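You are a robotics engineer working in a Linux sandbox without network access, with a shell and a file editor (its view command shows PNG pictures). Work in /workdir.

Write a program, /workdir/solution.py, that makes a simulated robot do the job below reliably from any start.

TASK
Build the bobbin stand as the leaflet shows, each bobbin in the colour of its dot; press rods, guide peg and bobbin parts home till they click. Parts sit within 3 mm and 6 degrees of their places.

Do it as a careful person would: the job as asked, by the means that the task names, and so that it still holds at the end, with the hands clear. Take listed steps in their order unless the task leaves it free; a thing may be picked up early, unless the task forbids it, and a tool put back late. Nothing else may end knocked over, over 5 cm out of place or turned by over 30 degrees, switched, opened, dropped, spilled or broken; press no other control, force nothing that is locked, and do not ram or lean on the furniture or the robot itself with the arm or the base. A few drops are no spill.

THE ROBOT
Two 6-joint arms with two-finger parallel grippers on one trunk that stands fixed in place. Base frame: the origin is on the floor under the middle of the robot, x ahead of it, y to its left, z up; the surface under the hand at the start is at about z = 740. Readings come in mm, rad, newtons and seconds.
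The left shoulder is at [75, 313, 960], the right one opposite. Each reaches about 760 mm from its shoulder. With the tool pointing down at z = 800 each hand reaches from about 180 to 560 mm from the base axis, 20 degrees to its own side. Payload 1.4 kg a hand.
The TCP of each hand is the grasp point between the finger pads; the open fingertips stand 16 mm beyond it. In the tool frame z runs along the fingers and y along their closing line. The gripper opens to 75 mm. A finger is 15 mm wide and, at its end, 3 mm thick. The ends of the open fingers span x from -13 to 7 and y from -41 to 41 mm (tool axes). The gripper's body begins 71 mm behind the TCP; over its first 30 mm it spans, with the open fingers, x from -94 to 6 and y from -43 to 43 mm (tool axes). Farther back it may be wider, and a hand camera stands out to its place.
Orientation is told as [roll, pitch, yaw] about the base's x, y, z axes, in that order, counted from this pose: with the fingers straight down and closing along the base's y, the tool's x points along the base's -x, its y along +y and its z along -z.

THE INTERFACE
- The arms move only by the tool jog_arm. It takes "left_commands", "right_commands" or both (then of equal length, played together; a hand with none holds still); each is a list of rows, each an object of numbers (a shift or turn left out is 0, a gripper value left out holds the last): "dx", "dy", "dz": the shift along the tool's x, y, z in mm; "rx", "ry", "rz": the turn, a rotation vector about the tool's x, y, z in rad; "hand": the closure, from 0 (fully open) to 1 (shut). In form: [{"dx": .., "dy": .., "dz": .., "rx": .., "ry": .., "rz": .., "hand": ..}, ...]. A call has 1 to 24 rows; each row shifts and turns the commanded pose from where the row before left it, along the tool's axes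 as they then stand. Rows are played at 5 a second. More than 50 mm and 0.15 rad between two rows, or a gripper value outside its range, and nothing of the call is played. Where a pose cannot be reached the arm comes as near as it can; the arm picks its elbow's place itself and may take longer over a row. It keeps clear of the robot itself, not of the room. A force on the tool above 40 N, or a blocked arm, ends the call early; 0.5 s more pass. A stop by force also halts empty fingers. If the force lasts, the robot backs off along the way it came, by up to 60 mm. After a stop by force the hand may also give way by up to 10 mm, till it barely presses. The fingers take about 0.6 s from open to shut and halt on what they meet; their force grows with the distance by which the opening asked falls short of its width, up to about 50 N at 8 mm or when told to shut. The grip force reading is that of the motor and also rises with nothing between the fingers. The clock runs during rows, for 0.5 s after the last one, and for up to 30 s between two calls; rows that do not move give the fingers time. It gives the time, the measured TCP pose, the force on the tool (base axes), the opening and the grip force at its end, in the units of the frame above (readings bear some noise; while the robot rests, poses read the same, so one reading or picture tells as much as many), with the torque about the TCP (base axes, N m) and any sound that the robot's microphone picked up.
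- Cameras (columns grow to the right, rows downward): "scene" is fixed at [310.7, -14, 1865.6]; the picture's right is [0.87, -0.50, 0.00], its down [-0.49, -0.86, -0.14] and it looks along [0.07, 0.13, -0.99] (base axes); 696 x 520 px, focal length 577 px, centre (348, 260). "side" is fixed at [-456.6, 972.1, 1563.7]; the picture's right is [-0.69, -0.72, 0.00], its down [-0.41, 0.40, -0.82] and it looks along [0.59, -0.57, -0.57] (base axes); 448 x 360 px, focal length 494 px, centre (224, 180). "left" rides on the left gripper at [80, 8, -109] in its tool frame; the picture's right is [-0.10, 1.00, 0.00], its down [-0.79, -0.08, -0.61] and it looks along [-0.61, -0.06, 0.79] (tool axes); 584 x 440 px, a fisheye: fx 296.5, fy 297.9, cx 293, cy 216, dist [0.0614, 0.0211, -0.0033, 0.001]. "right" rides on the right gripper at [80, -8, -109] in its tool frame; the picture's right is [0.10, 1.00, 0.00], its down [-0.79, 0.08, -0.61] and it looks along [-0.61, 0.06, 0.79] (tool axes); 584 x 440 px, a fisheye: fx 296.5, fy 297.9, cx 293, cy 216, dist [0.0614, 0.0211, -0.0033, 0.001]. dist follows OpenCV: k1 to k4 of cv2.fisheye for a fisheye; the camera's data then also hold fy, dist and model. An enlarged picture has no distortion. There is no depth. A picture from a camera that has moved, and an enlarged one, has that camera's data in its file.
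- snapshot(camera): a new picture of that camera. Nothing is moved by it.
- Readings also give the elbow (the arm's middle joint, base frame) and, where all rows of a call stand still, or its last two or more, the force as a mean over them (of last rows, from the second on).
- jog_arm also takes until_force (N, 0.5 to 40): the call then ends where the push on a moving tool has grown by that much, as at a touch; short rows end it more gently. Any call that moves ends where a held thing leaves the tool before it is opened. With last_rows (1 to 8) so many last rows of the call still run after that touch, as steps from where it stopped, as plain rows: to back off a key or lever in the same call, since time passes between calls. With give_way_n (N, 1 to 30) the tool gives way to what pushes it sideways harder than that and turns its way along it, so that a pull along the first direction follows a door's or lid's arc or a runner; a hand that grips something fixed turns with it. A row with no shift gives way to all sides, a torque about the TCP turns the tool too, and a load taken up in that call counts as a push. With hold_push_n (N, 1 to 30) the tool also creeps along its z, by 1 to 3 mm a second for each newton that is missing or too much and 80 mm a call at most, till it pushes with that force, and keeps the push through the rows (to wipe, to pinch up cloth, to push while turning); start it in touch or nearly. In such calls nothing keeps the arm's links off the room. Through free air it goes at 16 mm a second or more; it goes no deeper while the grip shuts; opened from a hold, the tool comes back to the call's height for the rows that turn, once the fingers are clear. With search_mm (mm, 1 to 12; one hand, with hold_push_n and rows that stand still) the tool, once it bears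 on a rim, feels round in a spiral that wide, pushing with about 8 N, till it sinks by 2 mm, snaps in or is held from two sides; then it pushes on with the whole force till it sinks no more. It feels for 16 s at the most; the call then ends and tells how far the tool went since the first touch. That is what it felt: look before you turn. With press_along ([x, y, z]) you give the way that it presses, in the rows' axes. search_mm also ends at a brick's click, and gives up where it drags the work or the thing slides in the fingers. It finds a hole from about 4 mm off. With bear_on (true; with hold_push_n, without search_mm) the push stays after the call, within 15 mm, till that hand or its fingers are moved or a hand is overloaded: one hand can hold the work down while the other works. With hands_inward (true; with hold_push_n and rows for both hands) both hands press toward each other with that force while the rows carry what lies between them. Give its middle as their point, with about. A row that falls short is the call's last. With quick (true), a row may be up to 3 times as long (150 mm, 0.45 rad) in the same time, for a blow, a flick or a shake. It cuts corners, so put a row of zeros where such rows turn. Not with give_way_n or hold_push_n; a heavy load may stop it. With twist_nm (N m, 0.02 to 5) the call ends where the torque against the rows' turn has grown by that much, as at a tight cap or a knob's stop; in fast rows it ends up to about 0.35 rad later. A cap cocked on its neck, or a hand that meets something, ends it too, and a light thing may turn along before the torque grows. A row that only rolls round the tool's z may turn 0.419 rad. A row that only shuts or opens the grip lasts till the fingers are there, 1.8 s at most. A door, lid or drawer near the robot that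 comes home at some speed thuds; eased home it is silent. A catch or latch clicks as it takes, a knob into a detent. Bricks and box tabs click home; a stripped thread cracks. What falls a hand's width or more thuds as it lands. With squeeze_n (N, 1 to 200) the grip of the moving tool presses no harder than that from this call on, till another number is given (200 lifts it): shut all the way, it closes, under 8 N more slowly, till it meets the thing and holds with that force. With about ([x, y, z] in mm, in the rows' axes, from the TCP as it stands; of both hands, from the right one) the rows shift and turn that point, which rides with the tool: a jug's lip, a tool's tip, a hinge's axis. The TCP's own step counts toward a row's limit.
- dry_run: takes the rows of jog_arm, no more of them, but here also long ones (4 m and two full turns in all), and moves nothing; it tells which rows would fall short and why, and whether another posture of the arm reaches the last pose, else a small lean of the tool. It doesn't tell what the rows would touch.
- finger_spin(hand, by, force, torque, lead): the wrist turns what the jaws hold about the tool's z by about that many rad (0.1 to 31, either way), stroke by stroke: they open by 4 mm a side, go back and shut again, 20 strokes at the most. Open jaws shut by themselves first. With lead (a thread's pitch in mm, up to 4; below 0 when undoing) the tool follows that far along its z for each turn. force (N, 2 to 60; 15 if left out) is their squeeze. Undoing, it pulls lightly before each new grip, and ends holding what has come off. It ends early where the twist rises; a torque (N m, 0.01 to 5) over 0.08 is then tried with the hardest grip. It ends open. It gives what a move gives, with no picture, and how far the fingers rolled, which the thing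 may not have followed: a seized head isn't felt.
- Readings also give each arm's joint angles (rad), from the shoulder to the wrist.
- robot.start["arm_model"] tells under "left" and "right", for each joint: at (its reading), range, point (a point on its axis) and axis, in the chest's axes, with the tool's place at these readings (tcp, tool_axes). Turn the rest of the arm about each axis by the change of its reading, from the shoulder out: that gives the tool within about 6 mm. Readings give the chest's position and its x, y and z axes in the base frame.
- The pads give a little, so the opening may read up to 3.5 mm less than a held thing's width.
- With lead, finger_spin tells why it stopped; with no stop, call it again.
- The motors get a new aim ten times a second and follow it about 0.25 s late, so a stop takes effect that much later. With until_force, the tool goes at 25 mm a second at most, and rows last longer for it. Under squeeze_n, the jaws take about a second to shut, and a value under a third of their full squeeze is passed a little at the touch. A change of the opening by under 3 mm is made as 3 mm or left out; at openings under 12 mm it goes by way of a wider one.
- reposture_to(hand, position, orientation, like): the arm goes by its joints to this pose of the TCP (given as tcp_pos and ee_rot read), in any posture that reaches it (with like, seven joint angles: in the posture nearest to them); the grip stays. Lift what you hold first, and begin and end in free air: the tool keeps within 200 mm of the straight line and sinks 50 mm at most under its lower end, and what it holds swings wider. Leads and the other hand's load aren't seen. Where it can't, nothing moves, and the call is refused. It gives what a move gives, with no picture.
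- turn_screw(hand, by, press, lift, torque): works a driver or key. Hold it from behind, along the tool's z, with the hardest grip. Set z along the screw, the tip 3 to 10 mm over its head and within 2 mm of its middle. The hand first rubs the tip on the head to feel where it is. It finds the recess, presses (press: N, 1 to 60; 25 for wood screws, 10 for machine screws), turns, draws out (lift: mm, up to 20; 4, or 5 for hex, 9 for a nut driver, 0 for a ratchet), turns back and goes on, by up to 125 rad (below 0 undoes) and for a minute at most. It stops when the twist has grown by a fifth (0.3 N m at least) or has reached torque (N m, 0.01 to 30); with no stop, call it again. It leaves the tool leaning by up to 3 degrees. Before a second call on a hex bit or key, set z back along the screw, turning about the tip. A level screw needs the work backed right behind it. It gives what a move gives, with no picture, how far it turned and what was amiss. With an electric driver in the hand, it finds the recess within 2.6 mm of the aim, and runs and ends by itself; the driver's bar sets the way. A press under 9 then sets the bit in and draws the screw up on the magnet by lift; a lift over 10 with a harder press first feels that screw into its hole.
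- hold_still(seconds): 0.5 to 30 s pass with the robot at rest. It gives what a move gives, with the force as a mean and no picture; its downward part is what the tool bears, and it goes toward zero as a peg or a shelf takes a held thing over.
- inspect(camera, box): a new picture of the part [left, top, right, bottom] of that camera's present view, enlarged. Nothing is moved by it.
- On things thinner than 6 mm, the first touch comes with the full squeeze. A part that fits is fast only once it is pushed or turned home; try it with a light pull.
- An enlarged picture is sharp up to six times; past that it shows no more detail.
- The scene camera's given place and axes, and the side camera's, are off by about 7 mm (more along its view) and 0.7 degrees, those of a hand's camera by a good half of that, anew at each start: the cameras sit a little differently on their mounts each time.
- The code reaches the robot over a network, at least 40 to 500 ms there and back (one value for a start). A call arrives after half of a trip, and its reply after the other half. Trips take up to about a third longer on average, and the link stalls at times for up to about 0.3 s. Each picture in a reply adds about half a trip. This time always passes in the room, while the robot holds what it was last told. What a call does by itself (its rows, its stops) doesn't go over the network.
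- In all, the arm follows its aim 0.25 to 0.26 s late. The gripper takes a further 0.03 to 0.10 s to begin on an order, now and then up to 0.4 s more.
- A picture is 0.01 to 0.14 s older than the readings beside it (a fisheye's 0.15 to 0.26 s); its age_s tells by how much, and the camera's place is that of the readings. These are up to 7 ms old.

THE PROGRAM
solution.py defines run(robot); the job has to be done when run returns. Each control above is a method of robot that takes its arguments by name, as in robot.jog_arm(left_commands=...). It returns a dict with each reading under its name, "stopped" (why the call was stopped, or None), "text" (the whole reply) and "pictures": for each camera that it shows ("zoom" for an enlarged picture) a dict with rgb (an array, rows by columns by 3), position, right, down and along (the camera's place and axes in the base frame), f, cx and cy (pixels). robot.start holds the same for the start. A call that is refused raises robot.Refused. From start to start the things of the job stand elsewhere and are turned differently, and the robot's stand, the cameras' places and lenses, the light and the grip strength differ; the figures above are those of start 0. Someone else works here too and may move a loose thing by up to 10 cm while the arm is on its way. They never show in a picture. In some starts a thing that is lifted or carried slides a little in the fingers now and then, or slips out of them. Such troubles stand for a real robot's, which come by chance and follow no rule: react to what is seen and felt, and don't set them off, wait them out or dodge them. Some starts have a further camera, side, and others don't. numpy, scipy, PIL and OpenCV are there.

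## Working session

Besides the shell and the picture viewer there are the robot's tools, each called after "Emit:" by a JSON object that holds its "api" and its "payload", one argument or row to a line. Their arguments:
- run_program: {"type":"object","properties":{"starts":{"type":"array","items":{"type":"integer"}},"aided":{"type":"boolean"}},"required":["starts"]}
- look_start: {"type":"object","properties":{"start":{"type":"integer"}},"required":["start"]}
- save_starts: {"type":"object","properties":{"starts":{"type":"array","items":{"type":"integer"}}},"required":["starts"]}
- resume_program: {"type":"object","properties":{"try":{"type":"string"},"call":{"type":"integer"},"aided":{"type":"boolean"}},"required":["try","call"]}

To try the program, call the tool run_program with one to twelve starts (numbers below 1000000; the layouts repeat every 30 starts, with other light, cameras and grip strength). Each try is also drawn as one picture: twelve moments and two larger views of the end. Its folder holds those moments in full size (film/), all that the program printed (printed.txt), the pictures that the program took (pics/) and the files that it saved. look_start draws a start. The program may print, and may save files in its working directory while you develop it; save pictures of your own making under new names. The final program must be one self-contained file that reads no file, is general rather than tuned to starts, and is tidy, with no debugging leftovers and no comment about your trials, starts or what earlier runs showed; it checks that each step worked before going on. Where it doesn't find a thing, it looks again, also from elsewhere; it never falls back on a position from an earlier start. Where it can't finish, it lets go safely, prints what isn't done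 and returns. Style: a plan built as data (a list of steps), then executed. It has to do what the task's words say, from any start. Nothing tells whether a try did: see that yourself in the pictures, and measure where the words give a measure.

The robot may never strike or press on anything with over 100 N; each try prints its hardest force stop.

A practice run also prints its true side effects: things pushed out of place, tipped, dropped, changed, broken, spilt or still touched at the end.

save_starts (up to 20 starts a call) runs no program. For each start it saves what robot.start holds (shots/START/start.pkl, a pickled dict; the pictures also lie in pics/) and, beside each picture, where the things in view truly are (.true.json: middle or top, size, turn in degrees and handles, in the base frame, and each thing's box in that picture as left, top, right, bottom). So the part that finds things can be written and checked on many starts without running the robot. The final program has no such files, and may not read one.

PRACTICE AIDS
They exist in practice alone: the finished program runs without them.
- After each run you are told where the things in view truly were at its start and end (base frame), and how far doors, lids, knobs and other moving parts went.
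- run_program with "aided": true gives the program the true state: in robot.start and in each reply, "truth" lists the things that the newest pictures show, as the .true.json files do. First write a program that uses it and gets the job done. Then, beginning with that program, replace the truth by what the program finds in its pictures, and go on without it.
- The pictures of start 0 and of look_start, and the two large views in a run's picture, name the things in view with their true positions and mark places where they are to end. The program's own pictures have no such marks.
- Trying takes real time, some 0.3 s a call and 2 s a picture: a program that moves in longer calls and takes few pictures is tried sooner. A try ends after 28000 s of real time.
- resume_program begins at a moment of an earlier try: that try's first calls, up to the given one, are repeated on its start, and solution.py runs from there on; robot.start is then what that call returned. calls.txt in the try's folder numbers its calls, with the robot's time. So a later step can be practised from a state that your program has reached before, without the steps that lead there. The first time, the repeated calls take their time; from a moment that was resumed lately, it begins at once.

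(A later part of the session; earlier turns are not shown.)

```bash
cd /workdir && cat src/j_hands.py
```

```text
# --------------------------------------------------- taking and fitting parts

PECKS = np.r_[[(0, 0), (0, 0)], ring(1.1, n=3), ring(2.0, n=4)]
STROKE = 0.52


class Hand:
    """What an arm does with a part."""

    def __init__(self, bench, arm):
        self.bench, self.arm = bench, arm

    def take(self, part, move, rise):
        arm, bench = self.arm, self.bench
        part.pose, hold = move.pick.tool @ move.grasp.pose, inv(move.grasp.pose)
        arm.open(move.pick.opening)
        bench.make_room(arm, move.pick.tool, shift(0, 0, rise) @ move.pick.tool)
        ready = move.pick.tool @ shift(0, 0, -BACK_OFF)
        bench.travel(arm, ready)
        self.make_sure(part, hold)
        try:
            self.approach(part, hold)
            arm.open(0)
            trace("grip", arm.width, arm.force)  #dev
            if not -5 < arm.width - move.grasp.width < 3:
                raise Trouble(f"the grip on the {part} is {arm.width:.0f} mm wide")
        except Trouble:
            part.lost = True
            arm.open(move.pick.opening)
            arm.straight(ready, step=8)
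            raise
        arm.held, arm.load = part, Load(part.shape, inv(arm.tool) @ part.pose)
        check(arm.straight(shift(0, 0, rise) @ arm.tool, step=5))
        self.feel()

    def make_sure(self, part, hold):
        """Checks from nearby that a part and those around it lie as they did when the hold was planned."""
        planned, middle, part.lost = part.pose, part.middle, True
        self.bench.look_round(self.arm, part)
        self.bench.sharpen(self.arm, part, 3, 5)
        if norm(part.middle - middle) > 12:
            raise Trouble(f"the {part} is not where it was")
        part.lost = False
        if norm(untwist(inv(planned) @ part.pose)[3:]) > 0.12 or leeway(self.arm.model.rough(part.pose @ hold)) < 0.03:
            raise Trouble(f"the {part} lies otherwise than it seemed")

    def approach(self, part, hold):
        """Brings the open fingers around a part, looking again as they get nearer."""
        arm = self.arm
        arm.settle(part.pose @ hold @ shift(0, 0, -24), 2.0)
        self.bench.sharpen(arm, part, 2, 3)
        arm.settle(part.pose @ hold @ shift(0, 0, -9), 1.3)
        arm.settle(part.pose @ hold, 1.0, tries=4)

    def feel(self):
        """Finds how the held part sits in the fingers."""
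        arm, probes = self.arm, []
        self.check_grip()
        at = arm.tool @ arm.load.pose
        view = arm.look(apply(at, arm.load.shape.corners))
        for wide in (1, 3, 6):
            latitude = spread(np.array([2, 0.7, 2]) * wide, np.array([1.5, 4, 1.5]) * wide, arm.tool[:3, :3])
            probes.append(Body(arm.load.shape, at, latitude, inv(arm.load.pose)[:3, 3]))
            align([view], probes[-1:], reaches=(16 + 8 * wide, 8, 3, 2), search=True)
            trace("feel", probes[-1].match, probes[-1].seen, deg(untwist(inv(arm.tool) @ probes[-1].pose @ inv(arm.load.pose))))  #dev
            if probes[-1].match > 0.65:
                break
        best = max(probes, key=lambda probe: probe.match - 0.08 * probes.index(probe))
        show("feel", [view], [best])  #dev
        if best.match > 0.3:
            arm.load = Load(arm.load.shape, inv(arm.tool) @ best.pose)

    def check_grip(self):
        if self.arm.width < 3:
            raise Trouble(f"the {self.arm.held} has slipped from the fingers")

    def set_down(self, tool, opening, rise):
        """Lets go of the held part at a pose of the tool."""
        arm, part = self.arm, self.arm.held
        self.bench.make_room(arm, tool)
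        self.bench.travel(arm, shift(0, 0, rise) @ tool)
        self.check_grip()
        arm.straight(shift(0, 0, -2.5) @ tool, step=4, rest=1)
        part.pose, part.views = tool @ arm.load.pose, []
        self.release(opening)

    def release(self, opening):
        arm = self.arm
        arm.open(opening)
        arm.held = arm.load = None
        check(arm.straight(arm.tool @ shift(0, 0, -12), step=4))
        check(arm.straight(arm.tool @ shift(0, 0, 12 - BACK_OFF), step=12))


class Guide:
    """Leads a held part down onto its seat. Heights count from the seat."""

    def __init__(self, hand, step, planned):
        self.hand, self.bench, self.arm, self.part = hand, hand.bench, hand.arm, hand.arm.held
        self.step, self.planned, self.gates = step, planned, [gate - step.seat[2] for gate in step.gates]
        self.foot = UP * self.part.kind.height * (planned[2, 2] < 0)
        self.feet = self.foot + np.outer((-88, 88) if self.part.kind is RAIL_KIND else (0,), EX)
        self.seat, self.clicks, self.way = apply(planned, self.foot), self.arm.rig.clicks, 0
        self.part.pose = planned

    @property
    def clicked(self):
        return self.arm.rig.clicks > self.clicks

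    def goal(self, height, aside=(0, 0)):
        turn = self.planned[:3, :3]
        if self.part.kind is not RAIL_KIND:
            turn = swing(self.part.pose[:3, 2], self.planned[:3, 2]) @ self.part.pose[:3, :3]
        return pose(turn, self.seat + (*aside, height) - turn @ self.foot)

    def tool(self, height, aside=(0, 0)):
        return self.goal(height, aside) @ inv(self.arm.load.pose)

    def where(self):
        """The part's pose by the arm's readings."""
        return self.arm.tool @ self.arm.load.pose

    def height(self):
        return apply(self.where(), self.foot)[2] - self.seat[2]

    def passes(self, height):
        """The poses that the tool will pass from a height on."""
        return [self.tool(h) for h in np.linspace(height, 0, int(height / 45) + 2)] + [self.tool(0) @ shift(0, 0, -BACK_OFF)]

    def hover(self):
        top = self.tool(self.gates[0] + HOVER)
        self.bench.make_room(self.arm, *self.passes(self.gates[0] + HOVER))
        self.bench.travel(self.arm, top)
        self.hand.feel()

    def watch(self, height):
        """Has the other hand look at where the foot comes to a height."""
        across = 12 * unit(self.arm.tool[:3, 0] * (1, 1, 0))
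        mouths = apply(self.goal(height), self.feet)
        points = np.array([mouth + side * across + up * UP for mouth in mouths for side in (-1, 1) for up in (2, 12, 24)])
        self.bench.watch(self.arm.other, points, self.passes(height + 4))

    def look(self, height):
        """Measures with both hands' cameras where the part is in the fingers and over the stand."""
        arm = self.arm
        for again in (False, True):
            if again:
                self.hand.feel()
            self.hand.check_grip()
            focus = np.r_[apply(self.where(), self.part.shape.corners), apply(self.goal(height - 20), self.feet)]
            probe = self.bench.measure(self.part, self.where(), focus)
            if probe.match > 0.45:
                break
        else:
            raise Trouble(f"the {self.part} is not to be seen in the fingers")
        trace("  in hand", deg(untwist(inv(arm.tool) @ probe.pose @ inv(arm.load.pose))))  #dev
        self.part.pose, arm.load = probe.pose, Load(probe.shape, inv(arm.tool) @ probe.pose)
        trace("  offset", apply(probe.pose, self.feet) - apply(self.planned, self.feet), np.degrees(probe.pose[:2, 2]))  #dev

    def sink(self, height):
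        """Goes down to a height, looking again whenever the part meets with resistance."""
        for _ in range(5):
            if self.height() < height + 4 or not self.arm.straight(self.tool(height), step=12, until_force=12)["stopped"]:
                return
            self.look(self.height())
        raise Trouble(f"the {self.part} catches on its way down")

    def thread(self, height):
        """Brings the foot past a rim at a height, pecking round about if it catches."""
        arm = self.arm
        self.watch(height)
        if height + 12 < self.height() < height + HOVER + 10:
            self.look(height)
        self.sink(height + 6)
        for attempt, aside in enumerate(PECKS):
            if attempt % 2 == 0 or attempt == 1:
                self.look(height)
            arm.settle(self.tool(height + 2.5, aside), 1.0, apply(arm.load.pose, self.feet))
            if self.dip(height, aside):
                return
            check(arm.straight(self.tool(height + 5, aside), step=4))
        raise Trouble(f"the {self.part} does not go in")

    def dip(self, rim, aside):
        """Tries to get the foot past a rim, gently at first and then with a growing push; tells whether it did."""
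        for depth in (4, 8):
            if self.height() < rim + 6.5 - depth:
                check(self.arm.straight(self.tool(rim - depth, aside), step=1.5))
                trace("  dip", rim - depth, self.height(), self.arm.force)  #dev
        if self.height() > rim - 5:
            for force, sway in ((3, 0), (5, 2), (8, 2.5)):
                if self.height() > rim - 5 and not self.clicked:
                    self.bear(force, sway)
            self.bear(0)
        return self.height() < rim - 4 or self.clicked

    def bear(self, force, sway=0.0):
        """Pushes the foot straight down from where it is, and sways it to all sides meanwhile (both in N)."""
        *aside, height = apply(self.where(), self.foot) - self.seat
        if norm(aside) > 12:
            raise Trouble(f"the {self.part} is not over its place")
        sways = [(1, 0, 0), (-1, 0, 0), (0, 1, 0), (0, -1, 0)] if sway else []
        forces = sway * np.array([(0, 0, 0), *sways, (0, 0, 0)][not sway:]) - force * UP
        check(self.arm.push(self.tool(height, aside), apply(self.arm.load.pose, self.foot), *forces))
        trace("  bear", force, sway, apply(self.where(), self.foot) - self.seat, self.arm.force, self.clicked)  #dev

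    def press(self, sway):
        """Pushes the part home with a growing force and eases off again. A keyed part has to stand proud at first."""
        check(self.arm.straight(self.tool(max(self.height() - 12, 0)), step=3, rest=1))
        for force in range(4, self.step.force + 1, 4):
            if self.clicked or force == 8 and self.step.keyed and self.height() < 2.2:
                break
            self.bear(force, sway * (force <= 8))
        self.bear(0)

    def about(self, turn):
        return shift(*self.seat) @ flat(0, 0, 0, turn) @ shift(*-self.seat)

    def free_turn(self, way):
        """How far the hand can go round the seat one way."""
        clutter, model = self.bench.clutter(), self.arm.model
        for turn in np.linspace(0, 2 * STROKE, 9):
            tools = [self.about(way * (turn + STROKE / 4)) @ self.tool(height) for height in (0, 13)]
            if any(leeway(model.rough(T)) < 0.08 or clutter.slack(model, T, self.arm.width + 14, enough=2) < 1 for T in tools):
                break
        return turn

    def orbit(self, turn, height):
        self.part.pose = self.about(turn) @ self.part.pose
        check(self.arm.straight(self.tool(height), step=6))

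    def turn_on(self, height):
        """Raises the part to a height and turns it on, from a new grip farther back if the hand has no room."""
        arm, rooms = self.arm, {way: self.free_turn(way) for way in (1, -1)}
        way = self.way = self.way or max(rooms, key=rooms.get)
        back = rooms[-way] * (rooms[way] < 0.7 * STROKE)
        ahead = min(back + rooms[way], STROKE)
        trace("  turn on", height, rooms[1], rooms[-1], way, back, ahead)  #dev
        self.bench.make_room(arm, *(self.about(way * turn) @ self.tool(0) for turn in np.linspace(-back, max(ahead - back, 0), 5)))
        if back:
            arm.open(arm.width + 14)
            try:
                self.orbit(-way * back, self.height())
                arm.settle(self.tool(0), 1.0)
            finally:
                arm.open(0)
            self.hand.feel()
        check(arm.straight(self.tool(height), step=3))
        self.orbit(way * ahead, height)
        self.watch(0)
        self.look(0)

    def lead(self):
        """Threads the part and presses it home. A keyed part that sinks in without a click is turned till its key takes."""
        jams = 0
        for attempt in itertools.count():
            for gate in self.gates:
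                if self.height() > gate - 3:
                    self.thread(gate)
            if self.height() > 20:
                self.watch(0)
                self.sink(12)
                self.look(0)
            self.press(sway=1.5 * jams)
            if self.clicked:
                return
            self.look(0)
            if self.height() > 1.5:
                jams += 1
            elif self.step.keyed and attempt < 7:
                self.turn_on(13 if attempt % 2 else 5.5)
            elif attempt or not self.step.clicks:
                return
            if jams == 3:
                break
        if self.height() > 2:
            raise Trouble(f"the {self.part} does not go home")

    def withdraw(self):
        if self.arm.width >= 3 and self.height() < self.gates[0] + 15:
            self.bench.park(self.arm.other, *self.passes(self.gates[0] + HOVER))
            self.arm.straight(self.tool(self.gates[0] + HOVER), step=8, until_force=15)
```

```bash
cd /workdir && cat src/k_job.py; cat dev/xt.py; cat tr.sh
```

```text
# ------------------------------------------------------------------- the job

# A step seats one part: seat is the place of its foot on the plank, gates are the heights of the
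# rims that the foot has to pass on its way down, and force (N) is the most that it is pressed with.
# A keyed part clicks only when it is turned the right way.
Step = namedtuple("Step", "kind colour seat gates force clicks keyed", defaults=(32, True, False))
PLAN = [
    Step(PEG_KIND, None, PEG_HOLE - 13 * UP, [0]),
    *(Step(ROD_KIND, None, hole - 18 * UP, [0]) for hole in ROD_HOLES),
    *(Step(WHORL_KIND, colour, hole, [ROD_TOP], force=8, clicks=False) for colour, hole in zip(COLOURS, ROD_HOLES)),
    *(Step(CORE_KIND, colour, hole + 18 * UP, [ROD_TOP, 28]) for colour, hole in zip(COLOURS, ROD_HOLES)),
    *(Step(END_KIND, colour, hole + 78 * UP, [ROD_TOP, 88], keyed=True) for colour, hole in zip(COLOURS, ROD_HOLES)),
    Step(RAIL_KIND, None, ROD_HOLES[1] + 118 * UP, [ROD_TOP], force=10, clicks=False),
]
Errand = namedtuple("Errand", "step part move")
MOVES_PER_STEP, PATIENCE = 14, 9000


def rise(step):
    return step.gates[0] - step.seat[2] + HOVER


def suits(part, step):
    return part.kind is step.kind and part.colour == step.colour


class Job:
    """Works through the plan, one errand of a hand at a time."""

    def __init__(self, robot):
        self.bench = Bench(Rig(robot), [Part(step.kind, step.colour) for step in PLAN])
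        self.todo, self.errand, self.stance, self.setbacks = list(PLAN), None, None, 0

    def seat(self, step):
        return self.bench.plank.pose @ shift(*step.seat)

    def prepare(self):
        """Finds the plank, lets each arm learn its errors on it, and takes stock of the trays."""
        bench = self.bench
        persist(bench.find_plank)
        bench.find_leaflet()
        for arm in bench.arms:
            persist(bench.calibrate, arm)
            persist(bench.survey, arm)

    def work(self):
        moves = 0
        while self.todo:
            if moves == MOVES_PER_STEP or self.bench.rig.time > PATIENCE:
                raise Trouble("too many attempts have failed")
            left = len(self.todo)
            try:
                self.advance()
            except Trouble as trouble:
                print(f"Trying again: {trouble}.")
                trace("TROUBLE", trouble)  #dev
                persist(self.recover)
            moves = moves + 1 if len(self.todo) == left else 0

    def advance(self):
        """Takes a part unless one is in hand, and brings it to its seat or to a resting place."""
        self.stance = None
        self.bench.find_plank()
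        if not self.errand:
            errand = step, part, move = self.choose()
            trace("===", str(part), move.arm.name, move.score, tilt_of(move.pick.tool), tilt_of(move.place.tool), "seat" if move.home else "rest", self.bench.rig.reply["time"])  #dev
            self.errand, self.stance, self.setbacks = errand, move.pick, 0
            Hand(self.bench, move.arm).take(part, move, 0 if self.threaded(part, step) else part.kind.lift)
            checkpoint(self)  #dev
        step, part, move = self.errand
        hand = Hand(self.bench, move.arm)
        place = self.stance = self.place_for(move, self.seat(step) if move.home else move.target, rise(step) if move.home else None)
        if not place or self.setbacks > 2:
            self.put_aside(hand)
        elif move.home:
            self.fit(hand, step, place)
        else:
            hand.set_down(place.tool, place.opening, part.kind.lift)
        self.errand = None
        checkpoint(self)  #dev

    def choose(self):
        """The next errand: a part on its way to a seat of the present stage, or one that is in the way of it."""
        bench, kind = self.bench, self.todo[0].kind
        side = next(SIDES[name] for name, tray in TRAYS.items() if kind in tray.kinds)
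        stage = sorted((s for s in self.todo if s.kind is kind), key=lambda s: -norm(self.seat(s)[:3, 3] - column(side)))
        for part in bench.loose():
            if part.kind is kind and part.lost:
                seats = [self.seat(s) for s in stage if suits(part, s) and part.pose is not None]
                seats = [seat for seat in seats if norm(seat[:2, 3] - part.middle[:2]) < 60]
                bench.hunt(part, [Part(kind, part.colour, shift(0, 0, up) @ seat) for seat in seats for up in (0, 9)])
        pairs = [(step, part) for step in stage for part in bench.loose() if suits(part, step)]
        pairs.sort(key=lambda pair: not self.threaded(*pair[::-1]))
        for step, part in pairs:
            planner = bench.planner(part)
            picks = planner.stances(part.pose)
            if self.threaded(part, step):
                move = planner.move(picks, picks, self.seat(step), True)
            else:
                move = planner.first_move(picks, self.seat(step), rise(step), bench.rests(part))
            if move:
                return Errand(step, part, move)
        for _, part in pairs:
            for blocker in bench.blockers(part):
                step, planner = next(s for s in self.todo if suits(blocker, s)), bench.planner(blocker)
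                move = planner.by_rest(planner.stances(blocker.pose), self.seat(step), rise(step), bench.rests(blocker, part))
                if move:
                    return Errand(step, blocker, move)
        pairs[0][1].lost = True
        raise Trouble(f"there is no way to take the {pairs[0][1]}")

    def threaded(self, part, step):
        """Whether a part already stands on the axis of a step's seat."""
        ends = apply(inv(self.seat(step)) @ part.pose, [(0, 0, 0), 2 * part.kind.middle])
        return norm(ends[:, :2], axis=1).max() < 9 and ends[:, 2].min() < rise(step) - HOVER

    def place_for(self, move, target, rise):
        """The planned stance at the target, or a new one after a setback, if the part has slid or if the target has moved."""
        arm = move.arm
        changes = untwist(inv(move.grasp.pose) @ arm.load.pose), untwist(inv(move.target) @ target)
        if not self.setbacks and all(norm(change[:3]) < 4 and norm(change[3:]) < 0.1 for change in changes):
            return move.place._replace(tool=move.place.tool @ move.grasp.pose @ inv(arm.load.pose))
        return self.bench.planner(arm.held, holder=arm).stances(target, rise).get(0)

    def fit(self, hand, step, place):
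        """Seats the part in a hand, lets go of it and checks that it sits right."""
        bench, part = self.bench, hand.arm.held
        threaded = self.threaded(Part(part.kind, None, hand.arm.tool @ hand.arm.load.pose), step)
        guide = Guide(hand, step, self.on_seat(step, (hand.arm.tool if threaded else place.tool) @ hand.arm.load.pose))
        try:
            if not threaded:
                guide.hover()
            guide.lead()
        except Trouble:
            if not guide.clicked:
                guide.withdraw()
                raise
        part.pose, part.views = guide.goal(0), []
        hand.release(place.opening)
        probe = bench.measure(part, part.pose, apply(part.pose, part.shape.corners))
        miss = norm(apply(probe.pose, guide.feet) - apply(part.pose, guide.feet), axis=1).max()
        lean = np.degrees(angle(probe.pose[:3, 2], part.pose[:3, 2]))
        trace("seated", str(part), guide.clicked, probe.match, miss, lean)  #dev
        print("seated", part, guide.clicked, round(probe.match, 2), round(miss, 1), round(lean, 1), round(bench.rig.reply["time"]))  #dev
        if not guide.clicked and (probe.match < 0.4 or miss > 2.6 or lean > 5):
            part.pose, part.lost = probe.pose, probe.match < 0.4
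            raise Trouble(f"the {part} does not sit in its place")
        if step.clicks and not guide.clicked:
            print(f"The {part} sits in its place and was pressed hard, but no click was heard.")
        part.seated = True
        self.todo = [other for other in self.todo if other is not step]

    def on_seat(self, step, near):
        """The pose of a part on its seat that is most like a given one."""
        return min(self.seat(step) @ step.kind.turns, key=lambda T: norm(T[:3, :3] - near[:3, :3]))

    def put_aside(self, hand):
        """Sets a held part down on a free spot, or lets it go as close above one as the hand can get."""
        arm, part = hand.arm, hand.arm.held
        planner = self.bench.planner(part, holder=arm)
        for up in (0, 10, 25, 50, 90):
            for rest in self.bench.rests(part):
                place = planner.stances(shift(0, 0, up) @ rest).get(0)
                if place:
                    hand.set_down(place.tool, place.opening, part.kind.lift)
                    part.pose, part.lost = rest, up > 0
                    return
        raise Trouble(f"there is no place to set the {part} down")

    def recover(self):
        """Notes which stance did not work and what has become of the part that was being moved."""
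        self.setbacks += 1
        if self.stance:
            self.bench.flops.append(self.stance.tool)
        for arm in self.bench.arms:
            if arm.held and arm.width < 3:
                arm.held.pose, arm.held.lost = arm.tool @ arm.load.pose, True
                Hand(self.bench, arm).release(30)
        if self.errand and self.errand.move.arm.astray:
            with contextlib.suppress(Trouble):
                self.bench.park(self.errand.move.arm.other)
        if not any(arm.held for arm in self.bench.arms):
            self.errand = None

    def stand_clear(self):
        """Sets down whatever is still held and takes both hands away."""
        for arm in self.bench.arms:
            with contextlib.suppress(Trouble):
                if arm.held:
                    persist(self.put_aside, Hand(self.bench, arm))
        for arm in self.bench.arms:
            with contextlib.suppress(Trouble):
                persist(self.bench.park, arm)
            arm.open(75)


def persist(action, *arguments):
    """Does something, trying up to three times."""
    for tries_left in (2, 1, 0):
        try:
            return action(*arguments)
        except Trouble as trouble:
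            trace("TROUBLE", trouble)  #dev
            if not tries_left:
                raise
            print(f"Trying again: {trouble}.")


def run(robot):
    job = Job(robot)
    try:
        job.prepare()
        checkpoint(job)  #dev
        job.work()
    except Trouble as trouble:
        print(f"Giving up: {trouble}.")
    job.stand_clear()
    for step in job.todo:
        print(f"Not done: the {Part(step.kind, step.colour)} is not fitted.")
    if not job.todo:
        print("The bobbin stand is built.")
CALLS=[0]
def tilt_of(T): return round(np.degrees(np.arctan2(-T[2,0],-T[2,2])))
class Counted:
    def __init__(s,r): s.r=r; s.Refused=r.Refused; s.start=dict(r.start)
    def __getattr__(s,k):
        def f(**a):
            CALLS[0]+=1; return getattr(s.r,k)(**a)
        return f
def named_():
    N={k:v for k,v in globals().items() if isinstance(v,(Shape,Kind)) or isinstance(v,type) and v.__module__==Shape.__module__ or v is FIXED or v is UNFIXED}
    N.update({f'PLAN{i}':s for i,s in enumerate(PLAN)}); return N
def checkpoint(job):
    ids={id(v):k for k,v in named_().items()}
    class P(pickle.Pickler):
        def persistent_id(s,o):
            if isinstance(o,Counted): return 'robot'
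            if isinstance(o,np.ndarray) and o.size>100000: return 'big'
            return ids.get(id(o))
    with open(f'c{CALLS[0]:04d}.pkl','wb') as f: P(f).dump(job)
    trace('CHECKPOINT',CALLS[0],'cpu',round(time.process_time()))
def unpickle(folder,call,R=None):
    N=named_(); N.update(robot=R,big=None)
    class U(pickle.Unpickler):
        def persistent_load(s,k): return N[k]
    job=U(open(f'/workdir/runs/{folder}/c{call:04d}.pkl','rb')).load()
    for p in job.bench.parts: p.views=[]
    return job
def restore(robot,folder,call):
    CALLS[0]=call; return unpickle(folder,call,Counted(robot))
run_=run
PATIENCE=4000
def run(robot): run_(Counted(robot))
#!/bin/bash
# tr.sh run_startN [from-pattern] [lines] : compact trace
sed -n "/${2:-.}/,\$p" /workdir/runs/$1*/trace.txt | grep -v -e '^settle' -e '^lift' -e 'spare$' -e 'taken$' | sed 's/  */ /g; s/\[ /[/g; s/ \]/]/g' | awk '/^ pic/{printf " #%s",$2;next}{printf "\n%s",$0}' | cut -c1-150 | head -${3:-60}; echo
```

```bash
cd /workdir && ls runs/038_start0 | grep -v '^v' | head -60; ls runs/038_start0/pics | tail -8; ls runs/038_start0/film | head -30; cat runs/038_start0/printed.txt
```

```text
c0089.pkl
c0105.pkl
c0143.pkl
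c0157.pkl
c0190.pkl
c0205.pkl
c0237.pkl
c0253.pkl
c0287.pkl
c0304.pkl
c0343.pkl
c0359.pkl
c0399.pkl
c0414.pkl
c0452.pkl
c0468.pkl
c0574.pkl
c0590.pkl
c0675.pkl
c0691.pkl
c0882.pkl
c0894.pkl
c1117.pkl
c1161.pkl
c1364.pkl
c1381.pkl
c1470.pkl
c1488.pkl
c1525.pkl
calls.txt
film
film.png
pics
printed.txt
solution.py
trace.txt
993_left.json
993_left.png
994_zoom.json
994_zoom.png
996_right.json
996_right.png
997_zoom.json
997_zoom.png
00_0s.png
01_78s.png
02_167s.png
03_355s.png
04_531s.png
05_705s.png
06_996s.png
07_1294s.png
08_1516s.png
09_1611s.png
10_1881s.png
11_2125s.png
seated guide peg True 0.82 0.7 1.1 221
seated rod True 0.92 0.8 0.1 282
seated rod True 0.91 0.3 0.1 336
seated rod True 0.95 0.7 0.0 395
seated purple whorl False 0.93 0.5 0.0 463
seated teal whorl False 0.9 0.5 0.0 530
seated orange whorl False 0.87 0.5 0.1 598
seated orange core True 0.83 0.1 0.1 793
seated teal core True 0.72 0.6 0.1 945
Trying again: the purple core does not go in.
seated purple core True 0.73 0.1 0.1 1296
seated purple end False 0.84 0.5 0.1 1600
The purple end sits in its place and was pressed hard, but no click was heard.
Trying again: the teal end is not where it was.
seated teal end False 0.86 0.6 0.1 1922
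The teal end sits in its place and was pressed hard, but no click was heard.
seated orange end True 0.88 0.3 0.2 2049
seated rail False 0.98 0.6 1.0 2114
The bobbin stand is built.
```

```bash
cd /workdir && ./tr.sh 038_start0 '=== .* end' 400 | grep -e '===' -e bear -e 'turn on' -e seated -e '!!' -e TROUBLE -e dip | cut -c1-120 | head -150
```

```text
=== purple end left -0.05 12 15 seat 1296.5
 bear 3 0 [-2.32 1.67 51.31] [0.11 -0.05 2.45] False
 bear 5 2 [-0.99 -0.3 37.25] [1.57 -0.79 0.06] False
 bear 0 0.0 [-1.15 -0.6 37.27] [1.04 -0.78 -0.08] False
 dip 6.0 6.85 [0.6 -0.2 -0.1]
 dip 2.0 3.15 [-0.4 0.2 -0.1]
 bear 4 0.0 [-0.99 -0.73 -0.56] [0.99 0.06 4.44] False
 bear 0 0.0 [-0.46 -0.6 0.85] [-0.22 -0.01 -0.7] False
 turn on 5.5 1.04 1.04 1 0.0 0.52
 bear 3 0 [-0.65 -0.22 7.95] [0.85 -0.33 1.62] False
 bear 5 2 [-0.17 0.31 0.2] [1.24 -0.64 2.09] False
 bear 0 0.0 [0.27 0.66 0.42] [-0.26 -0.03 -0.74] False
 bear 4 0.0 [0.27 0.74 -0.26] [0.25 -0.14 5.06] False
 bear 0 0.0 [0.36 1.4 0.48] [0.14 -0.3 -0.32] False
 turn on 13 1.04 1.04 1 0.0 0.52
 dip 6.0 6.85 [1.2 -0.5 -0.5]
 dip 2.0 3.24 [-0.6 0. 0.4]
 bear 4 0.0 [-0.09 0.35 -0.64] [-0.06 0.25 3.62] False
 bear 0 0.0 [0.08 0.6 0.05] [-0.12 -0.35 -0.74] False
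 turn on 5.5 0.91 1.04 1 0.0 0.52
 bear 4 0.0 [0.07 0.08 -0.38] [-0.35 -0.2 4.43] False
 bear 0 0.0 [0.58 0.3 1.13] [-0.96 0.28 -0.6] False
 turn on 13 0.39 1.04 1 0.0 0.39
 dip 6.0 6.1 [-0.7 -0.1 -0.4]
 dip 2.0 1.05 [-0.2 0.6 0.]
 bear 4 0.0 [0.19 -0.69 -0.52] [-0.01 0.12 4.47] False
 bear 0 0.0 [0.1 -0.88 0.15] [0.38 -0.09 0.03] False
 turn on 5.5 0.0 1.04 1 1.04 0.52
 bear 4 0.0 [0.64 -0.05 -0.41] [-0.26 0.66 3.74] False
 bear 0 0.0 [0.55 -0.05 0.12] [0.26 -0.1 -0.11] False
 turn on 13 0.52 1.04 1 0.0 0.52
 dip 6.0 7.97 [1.7 -1.1 3.7]
 dip 2.0 7.78 [-0.7 -1. 3.1]
 bear 3 0 [-0.66 -0.56 7.91] [0.19 0.47 3.39] False
 bear 5 2 [0.98 0.62 7.63] [0.44 -0.35 4.19] False
 bear 8 2.5 [0.52 0.05 7.36] [-0.29 -0.52 6.64] False
 bear 0 0.0 [0.23 0.78 8.99] [0.23 -0.29 -0.32] False
 bear 3 0 [-0.72 -0.15 8.33] [-0.72 0.38 1.15] False
 bear 5 2 [-1.06 -0.54 8.11] [0.5 -0.45 4.56] False
 bear 8 2.5 [-0.84 -0.64 7.78] [0.09 -0.62 7.52] False
 bear 0 0.0 [-0.14 -0.62 9.82] [0.6 -0.88 -0.27] False
 bear 3 0 [-0.49 0.2 7.59] [0.34 0.12 1.97] False
 bear 5 2 [-0.34 -0.18 -0.39] [0.36 -0.51 2.3] False
 bear 0 0.0 [0.21 -0.52 -0.12] [1.18 -0.71 0.17] False
 bear 4 0.0 [0.14 -0.67 -0.7] [-0.54 0.38 3.57] False
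 bear 0 0.0 [0.12 -0.51 -0.13] [0.56 -0.18 -0.32] False
 turn on 5.5 0.0 1.04 1 1.04 0.52
 bear 4 0.0 [-0.41 -0.57 -0.06] [-0.05 1. 3.18] False
 bear 0 0.0 [-0.31 -0.42 0.84] [-0.41 0.91 -0.89] False
seated purple end False 0.84 0.46 0.07
=== teal end left -0.05 16 15 seat 1605.5
TROUBLE the teal end is not where it was
=== teal end left -0.09 16 15 seat 1640.9
 bear 3 0 [-2.47 0.5 51.82] [-0.29 0.45 2.82] False
 bear 5 2 [-1.76 1.18 51.51] [-0.09 -0.08 5.81] False
 bear 8 2.5 [-2.26 -0.21 51.24] [-0.44 -0.07 7.47] False
 bear 0 0.0 [-2.16 0.7 52.32] [0.12 0.03 -0.21] False
 bear 3 0 [-2.06 0.35 51.86] [0.26 -0.04 2.9] False
 bear 5 2 [-0.87 0.08 41.3] [1.53 -0.93 -0.18] False
 bear 0 0.0 [-0.84 0.05 41.44] [0.77 -0.45 0.21] False
 dip 6.0 8.31 [-0.8 -0.8 0.8]
 dip 2.0 3.28 [-0.2 -0.1 0.9]
 bear 4 0.0 [-0.75 0.69 -0.23] [-0.1 -0.2 2.6] False
 bear 0 0.0 [0.15 0.61 1.43] [0.74 -0.51 -0.29] False
 turn on 5.5 1.04 1.04 1 0.0 0.52
 bear 4 0.0 [-0.35 -0.44 0.17] [0.71 -0.01 3.34] False
 bear 0 0.0 [0.39 -0.56 1.77] [0.11 0.43 -0.43] False
 bear 4 1.5 [0.17 -0.63 -0.04] [0.23 -0.68 1.45] False
 bear 0 0.0 [0.59 -0.36 1.28] [0.61 -0.26 -0.18] False
 turn on 5.5 1.04 1.04 1 0.0 0.52
 bear 4 1.5 [0.12 -0.04 -0.03] [0.71 -0.6 2.69] False
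 bear 0 0.0 [0.46 0.19 1.2] [-0.65 0.21 -0.88] False
 turn on 13 0.78 1.04 1 0.0 0.52
 bear 3 0 [-1.12 0.61 7.22] [0.46 0.32 -0.41] False
 bear 5 2 [-0.67 0.92 0.3] [1.24 -0.41 1.07] False
 bear 0 0.0 [-0.01 1.28 0.33] [-0.42 -0.25 -0.49] False
 bear 4 1.5 [0.35 -0.17 0.11] [-0.23 -0.37 2.97] False
 bear 0 0.0 [1.19 0.31 1.09] [0.91 -0.37 -0.36] False
 turn on 5.5 0.26 1.04 1 1.04 0.52
 bear 4 1.5 [-0.1 -1.39 0.09] [0.35 -0.56 4.55] False
 bear 0 0.0 [-0.02 -0.77 0.67] [0.15 -0.28 -0.69] False
 turn on 13 0.78 1.04 1 0.0 0.52
 bear 3 0 [-0.35 0.53 7.93] [0.89 -0.05 1.36] False
 bear 5 2 [0.05 1.17 7.54] [-0.16 0.07 4.02] False
 bear 8 2.5 [0.35 1.26 7.41] [0.24 -0.58 8.33] False
 bear 0 0.0 [0.32 1.16 8.73] [-0.34 -0.12 -0.56] False
 bear 3 0 [-0.83 0.6 9.01] [0.21 0.47 0.05] False
 bear 5 2 [0.84 1.59 7.45] [0.47 -0.91 3.97] False
 bear 8 2.5 [0.89 1.34 7.22] [-0.12 -0.48 6.73] False
 bear 0 0.0 [0.32 1.74 8.16] [0.17 -0.43 -0.58] False
 dip 6.0 5.98 [-0.3 1.5 -0.2]
 dip 2.0 1.11 [0.4 -1.4 0.]
 bear 4 1.5 [-0.67 0.12 -0.88] [-0.48 0.26 3.47] False
 bear 0 0.0 [-0.31 0.51 -0.43] [0.21 -0.19 -0.52] False
 turn on 5.5 0.26 1.04 1 1.04 0.52
 bear 4 1.5 [0.31 -0.54 -0.33] [0.49 -0.37 4.58] False
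 bear 0 0.0 [0.3 -0.32 0.13] [-0.7 -0.01 -1.07] False
seated teal end False 0.86 0.6 0.12
=== orange end left -0.05 16 15 seat 1922.0
 dip 48.0 48.46 [0.5 0.7 -0.2]
 dip 44.0 45.26 [-0.9 0.2 0.]
 bear 3 0 [-0.32 0.17 10.13] [0.58 -0.57 0.16] False
 bear 5 2 [-0.06 0.15 4.33] [1.87 -0.75 -0.05] False
 bear 0 0.0 [0.18 0.18 5.61] [0.34 -0.25 -0.22] False
 bear 4 0.0 [-0.06 -0.07 -0.25] [0.69 -0.27 3.96] False
 bear 0 0.0 [0.17 -0.38 2.86] [-0.37 0.29 -0.24] False
 bear 4 1.5 [0.04 -0.62 -0.12] [1.18 -0.43 1.67] False
 bear 0 0.0 [0.87 0.12 1.17] [0.01 0.1 -0.86] False
 turn on 13 1.04 1.04 1 0.0 0.52
 bear 3 0 [-0.39 -0.25 9.74] [0.83 -0.07 0.32] False
 bear 5 2 [-0.45 -0.53 4.26] [1.57 -0.82 -0.16] False
 bear 0 0.0 [0.29 0.06 4.97] [0.32 -0.38 -0.21] False
 bear 4 1.5 [0.28 -0. 0.02] [0.08 -0.64 2.99] False
 bear 0 0.0 [0.53 0.36 0.42] [-0.02 0.31 -0.45] False
 turn on 5.5 1.04 1.04 1 0.0 0.52
 bear 4 1.5 [0.15 -0.74 4.9] [0.13 -0.29 4.2] False
 bear 8 1.5 [0.07 -1.03 4.59] [-0.32 -0.07 6.95] False
 bear 12 0.0 [0.26 -0.95 4.34] [-0.26 0.03 12.49] False
 bear 16 0.0 [0.27 -1.02 3.24] [-0.04 -0.18 16.38] False
!! 2042.4 snap None
 bear 20 0.0 [-0.18 -1.06 -0.86] [0.42 0.1 17.45] True
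 bear 0 0.0 [-0.12 -0.63 0.38] [-0.32 0.11 -0.82] True
seated orange end True 0.88 0.3 0.23
=== rail left -0.24 31 30 seat 2048.6
 bear 3 0 [-2.43 0.76 12.86] [0.13 0.43 1.68] False
```

```bash
cd /workdir && for s in 0 2 3 4 5 7 9 11 13; do echo "-- $s"; ./tr.sh 038_start$s '=== .* end' 4000 | grep -e '=== .* end' -e 'turn on' -e 'seated .* end' -e '!!' -e TROUBLE -e 'bear 4' | awk '/===/{printf "\n%s %s t%s: ",$2,$4,$7} /turn on/{printf " [h%s %+.0f%s]",$3,$6*$8*57.3,($7>0?"R":"")} /bear 4/{gsub(/\]/,"",$6); printf " %.1f",$6} /!!/{printf " %s",$3} /TROUBLE/{printf " TROUBLE(%s)",substr($0,9,28)} /seated/{printf " =%s",$4}'; echo; done
```

```text
-- 0

purple left t15:  -0.6 [h5.5 +30] -0.3 [h13 +30] -0.6 [h5.5 +30] -0.4 [h13 +22] -0.5 [h5.5 +30R] -0.4 [h13 +30] -0.7 [h5.5 +30R] -0.1 =False
teal left t15:  TROUBLE(the teal end is not where it)
teal left t15:  -0.2 [h5.5 +30] 0.2 -0.0 [h5.5 +30] -0.0 [h13 +30] 0.1 [h5.5 +30R] 0.1 [h13 +30] -0.9 [h5.5 +30R] -0.3 =False
orange left t15:  -0.2 -0.1 [h13 +30] 0.0 [h5.5 +30] 4.9 snap =True 0.3
-- 2

orange left t25:  5.7 snap =True
teal left t15:  TROUBLE(the teal end is not where it)
teal left t15:  0.2 [h5.5 +30] 0.3 [h13 +30] 0.3 0.4 [h13 +30] 0.4 [h5.5 +30R] 0.3 [h13 +30] 0.0 [h5.5 +30R] 0.3 =False
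purple left t15:  0.1 0.0 [h13 +30] 0.1 [h5.5 +30] -0.1 [h13 +30] -0.2 [h5.5 +30R] 0.0 [h13 +30] -0.1 [h5.5 +30R] 0.0 =False 0.3
-- 3

orange right t35:  TROUBLE(something is in the way of t)
orange right t35:  TROUBLE(something is in the way of t)
orange left t42:  0.7 0.3 [h13 -30] 0.1 0.8 TROUBLE(the orange end does not go h) 0.1 0.1 [h13 +30] TROUBLE(something is in the way of t) TROUBLE(something is in the way of t)
orange right t25:  TROUBLE(something is in the way of t)
orange right t25:  TROUBLE(something is in the way of t)
orange right t25:  TROUBLE(something is in the way of t)
orange right t15:  TROUBLE(something is in the way of t)
orange right t-25:  TROUBLE(something is in the way of t)
orange right t15:  TROUBLE(something is in the way of t)
orange right t-35:  TROUBLE(something is in the way of t)
orange left t55:  0.5 [h5.5 +22R] 0.5 [h13 +22R] 0.6 0.3 [h13 +22R] 0.0 [h5.5 +22R] 0.4 [h13 +22R] 0.5 [h5.5 +22R] 0.4 =False
teal left t25:  0.1 0.5 -0.4 =False
purple left t15:  -0.4 [h5.5 +30] 0.1 [h13 +30] -0.1 0.6 0.3 [h5.5 +30] -0.3 [h13 +22] 0.1 [h5.5 +30R] 0.0 =False TROUBLE(something is in the way of t) TROUBLE(something is in the way of t) TROUBLE(something is in the way of t) TROUBLE(something is in the way of t) TROUBLE(something is in the way of t) TROUBLE(something is in the way of t) TROUBLE(something is in the way of t) TROUBLE(something is in the way of t) TROUBLE(something is in the way of t) TROUBLE(something is in the way of t) TROUBLE(something is in the way of t) TROUBLE(something is in the way of t) TROUBLE(something is in the way of t) TROUBLE(something is in the way of t)
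-- 4

purple left t35:  0.5 [h5.5 +30] 3.7 snap =True
teal left t25:  5.3 snap =True
orange left t15:  0.5 [h5.5 +30] 5.4 snap =True -1.0
-- 5

purple left t35:  0.1 0.2 [h13 +30] 0.4 0.5 =False
teal left t25:  -0.9 0.1 0.4 TROUBLE(the teal end does not go hom) 5.3 snap =True
orange left t15:  5.6 snap =True TROUBLE(the rail lies otherwise than) TROUBLE(something is in the way of t) 0.2
-- 7

orange left t35:  0.4 [h5.5 +30] 0.6 0.9 0.8 [h13 +30] 5.3 snap =True
teal left t25:  0.2 [h5.5 +30] 0.4 [h13 +30] 0.3 [h5.5 +30] 0.5 [h13 +30R] -0.1 0.3 [h13 +30] 0.1 0.5 =False
purple left t15:  -0.0 [h5.5 +30] 0.3 [h13 +30] 0.5 [h5.5 +30] 0.4 -0.0 [h5.5 +30R] 0.2 [h13 +30] 0.1 [h5.5 +30R] 0.1 =False 0.2
-- 9

purple left t25:  4.8 snap =True
teal left t25:  -0.6 [h5.5 +30] -0.2 [h13 +30] -0.1 [h5.5 +30] -0.4 [h13 +30R] -0.6 [h5.5 +30] -0.4 [h13 +30R] 0.1 [h5.5 +30] 0.2 =False
orange left t15:  -0.2 [h5.5 +30] -0.1 [h13 +30] -0.1 [h5.5 +30] 0.1 [h13 +30R] TROUBLE(something is in the way of t) TROUBLE(something is in the way of t) TROUBLE(something is in the way of t)
orange right t15:  TROUBLE(something is in the way of t)
orange right t15:  TROUBLE(something is in the way of t)
orange right t15:  TROUBLE(something is in the way of t)
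orange right t15:  TROUBLE(something is in the way of t)
orange left t25:  TROUBLE(something is in the way of t) TROUBLE(the orange end does not go i) TROUBLE(the orange end does not go i)
orange right t15:  0.0 [h5.5 +30] 0.6 [h13 +30] 0.3 0.2 0.2 [h5.5 +30R] 0.2 [h13 +30] 0.2 [h5.5 +30R] 0.5 =False TROUBLE(something is in the way of t) TROUBLE(something is in the way of t) TROUBLE(something is in the way of t) TROUBLE(something is in the way of t) TROUBLE(something is in the way of t) TROUBLE(something is in the way of t) TROUBLE(something is in the way of t) TROUBLE(something is in the way of t) TROUBLE(something is in the way of t) TROUBLE(the rail lies otherwise than) TROUBLE(something is in the way of t) TROUBLE(something is in the way of t) TROUBLE(something is in the way of t) TROUBLE(something is in the way of t)
-- 11

purple left t35:  5.0 snap =True
teal left t25:  -0.3 [h5.5 +30] 0.3 -0.2 [h5.5 +30] 0.5 [h13 +30] 0.3 0.2 [h13 +30R] 0.5 =False
orange left t15:  -0.1 [h5.5 +30] -0.1 [h13 +30] -0.1 [h5.5 +30] -0.0 0.1 [h5.5 +22] 0.1 [h13 +30R] 0.3 [h5.5 +22] 0.2 =False TROUBLE(the rail lies otherwise than) 0.4 0.0 0.2 TROUBLE(the rail does not go home) 0.1 0.3
-- 13

orange left t35:  0.6 0.9 0.6 [h5.5 +30] 0.9 =False
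teal left t25:  -0.7 [h5.5 +30] 0.4 0.6 [h5.5 +30] 0.2 [h13 +30] 0.5 0.9 [h13 +30R] 0.7 [h5.5 +30] -0.1 =False
purple left t15:  0.2 [h5.5 +30] 0.5 0.2 [h5.5 +30] 0.4 [h13 +30] 0.4 [h5.5 +30R] 0.5 [h13 +30] 0.6 -0.0 =False 1.8
```

```bash
cd /workdir && ls dev; cat runs/034*/solution.py | tail -75; cat runs/034*/printed.txt | head -60
```

```text
__pycache__
base.py
cal.pkl
e1.py
e2.py
e3.py
e4.py
ed.py
fake.py
lib.py
models.pkl
plot.py
sheet.py
t1.py
t10.py
t11.py
t12.py
t13.py
t14.py
t15.py
t16.py
t17.py
t18.py
t19.py
t2.py
t20.py
t21.py
t22.py
t23.py
t24.py
t25.py
t26.py
t27.py
t28.py
t29.py
t3.py
t30.py
t31.py
t32.py
t33.py
t34.py
t35.py
t36.py
t37.py
t4.py
t40.py
t41.py
t42.py
t43.py
t44.py
t45.py
t5.py
t6.py
t7.py
t8.py
t9.py
trace.py
truth.py
vis.py
x1.py
x10.py
x11.py
x12.py
x13.py
x2.py
x3.py
x4.py
x5.py
x6.py
x7.py
x8.py
x9.py
xt.py
    return next((k for k in (ROD_KIND,CORE_KIND,PEG_KIND,WHORL_KIND,END_KIND,RAIL_KIND) if n.endswith(k.name)),None)
LOG=[]

CALLS=[0]
def tilt_of(T): return round(np.degrees(np.arctan2(-T[2,0],-T[2,2])))
class Counted:
    def __init__(s,r): s.r=r; s.Refused=r.Refused; s.start=dict(r.start)
    def __getattr__(s,k):
        def f(**a):
            CALLS[0]+=1; return getattr(s.r,k)(**a)
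        return f
def named_():
    N={k:v for k,v in globals().items() if isinstance(v,(Shape,Kind)) or isinstance(v,type) and v.__module__==Shape.__module__ or v is FIXED or v is UNFIXED}
    N.update({f'PLAN{i}':s for i,s in enumerate(PLAN)}); return N
def checkpoint(job):
    ids={id(v):k for k,v in named_().items()}
    class P(pickle.Pickler):
        def persistent_id(s,o):
            if isinstance(o,Counted): return 'robot'
            if isinstance(o,np.ndarray) and o.size>100000: return 'big'
            return ids.get(id(o))
    with open(f'c{CALLS[0]:04d}.pkl','wb') as f: P(f).dump(job)
    trace('CHECKPOINT',CALLS[0],'cpu',round(time.process_time()))
def unpickle(folder,call,R=None):
    N=named_(); N.update(robot=R,big=None)
    class U(pickle.Unpickler):
        def persistent_load(s,k): return N[k]
    job=U(open(f'/workdir/runs/{folder}/c{call:04d}.pkl','rb')).load()
    for p in job.bench.parts: p.views=[]
    return job
def restore(robot,folder,call):
    CALLS[0]=call; return unpickle(folder,call,Counted(robot))
run_=run
def run(robot): run_(Counted(robot))

def run(robot):
    job=restore(robot,'030_start10',926)
    def lead(g):
        arm=g.arm
        try:
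            for gate in g.gates: g.thread(gate)
            def yaws():
                T={t['name']:t for t in arm.rig.robot.snapshot(camera='scene')['truth']}
                e,c=[T.get(f'{g.part.colour} bobbin {k}',{}).get('yaw',np.nan) for k in ('end','core')]; return e,c,(e-c)%360
            def spin(a,h):
                c=g.seat
                for k in range(int(abs(a)/.2)+1):
                    g.part.pose=shift(*c)@flat(0,0,0,a/(int(abs(a)/.2)+1))@shift(*-c)@g.part.pose; arm.straight(g.tool(h),step=8)
            def test(tag):
                arm.straight(g.tool(12),step=3,rest=1)
                for k in range(3):
                    arm.straight(g.tool(1),step=2); g.bear(4)
                    if g.height()>6.5: g.bear(5,2)
                    h=g.height(); g.bear(0)
                    if h<6.5: break
                    arm.straight(g.tool(12),step=3); g.look(10)
                trace('TEST',g.part.colour,tag,round(h,1),yaws(),g.clicked); arm.straight(g.tool(12),step=3)
            arm.straight(g.tool(12),step=3)
            for half in (0,1):
                if half==0: spin(-1.4,12)
                for k in range(9):
                    if k: spin(np.radians(20),12)
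                    if k%3==0: g.look(10)
                    test(f'{half} {k}')
                if half==0:
                    g.dip(10,(0,0)); g.bear(4); g.bear(0); arm.open(45); spin(-2.79,2)
                    arm.settle(g.tool(g.height()-2),1); arm.open(0); g.look(0); arm.straight(g.tool(12),step=3); spin(np.radians(20),12)
        except Trouble as t: trace('TEST trouble',t)
        arm.open(45); arm.held.seated=True; Hand(g.bench,arm).release(45)
        raise SystemError
    Guide.lead=lead
    for col in ('teal','orange'):
        job.todo=[s for s in PLAN if s.kind is END_KIND and s.colour==col]; job.errand=None
        try: job.advance()
        except SystemError: pass
```

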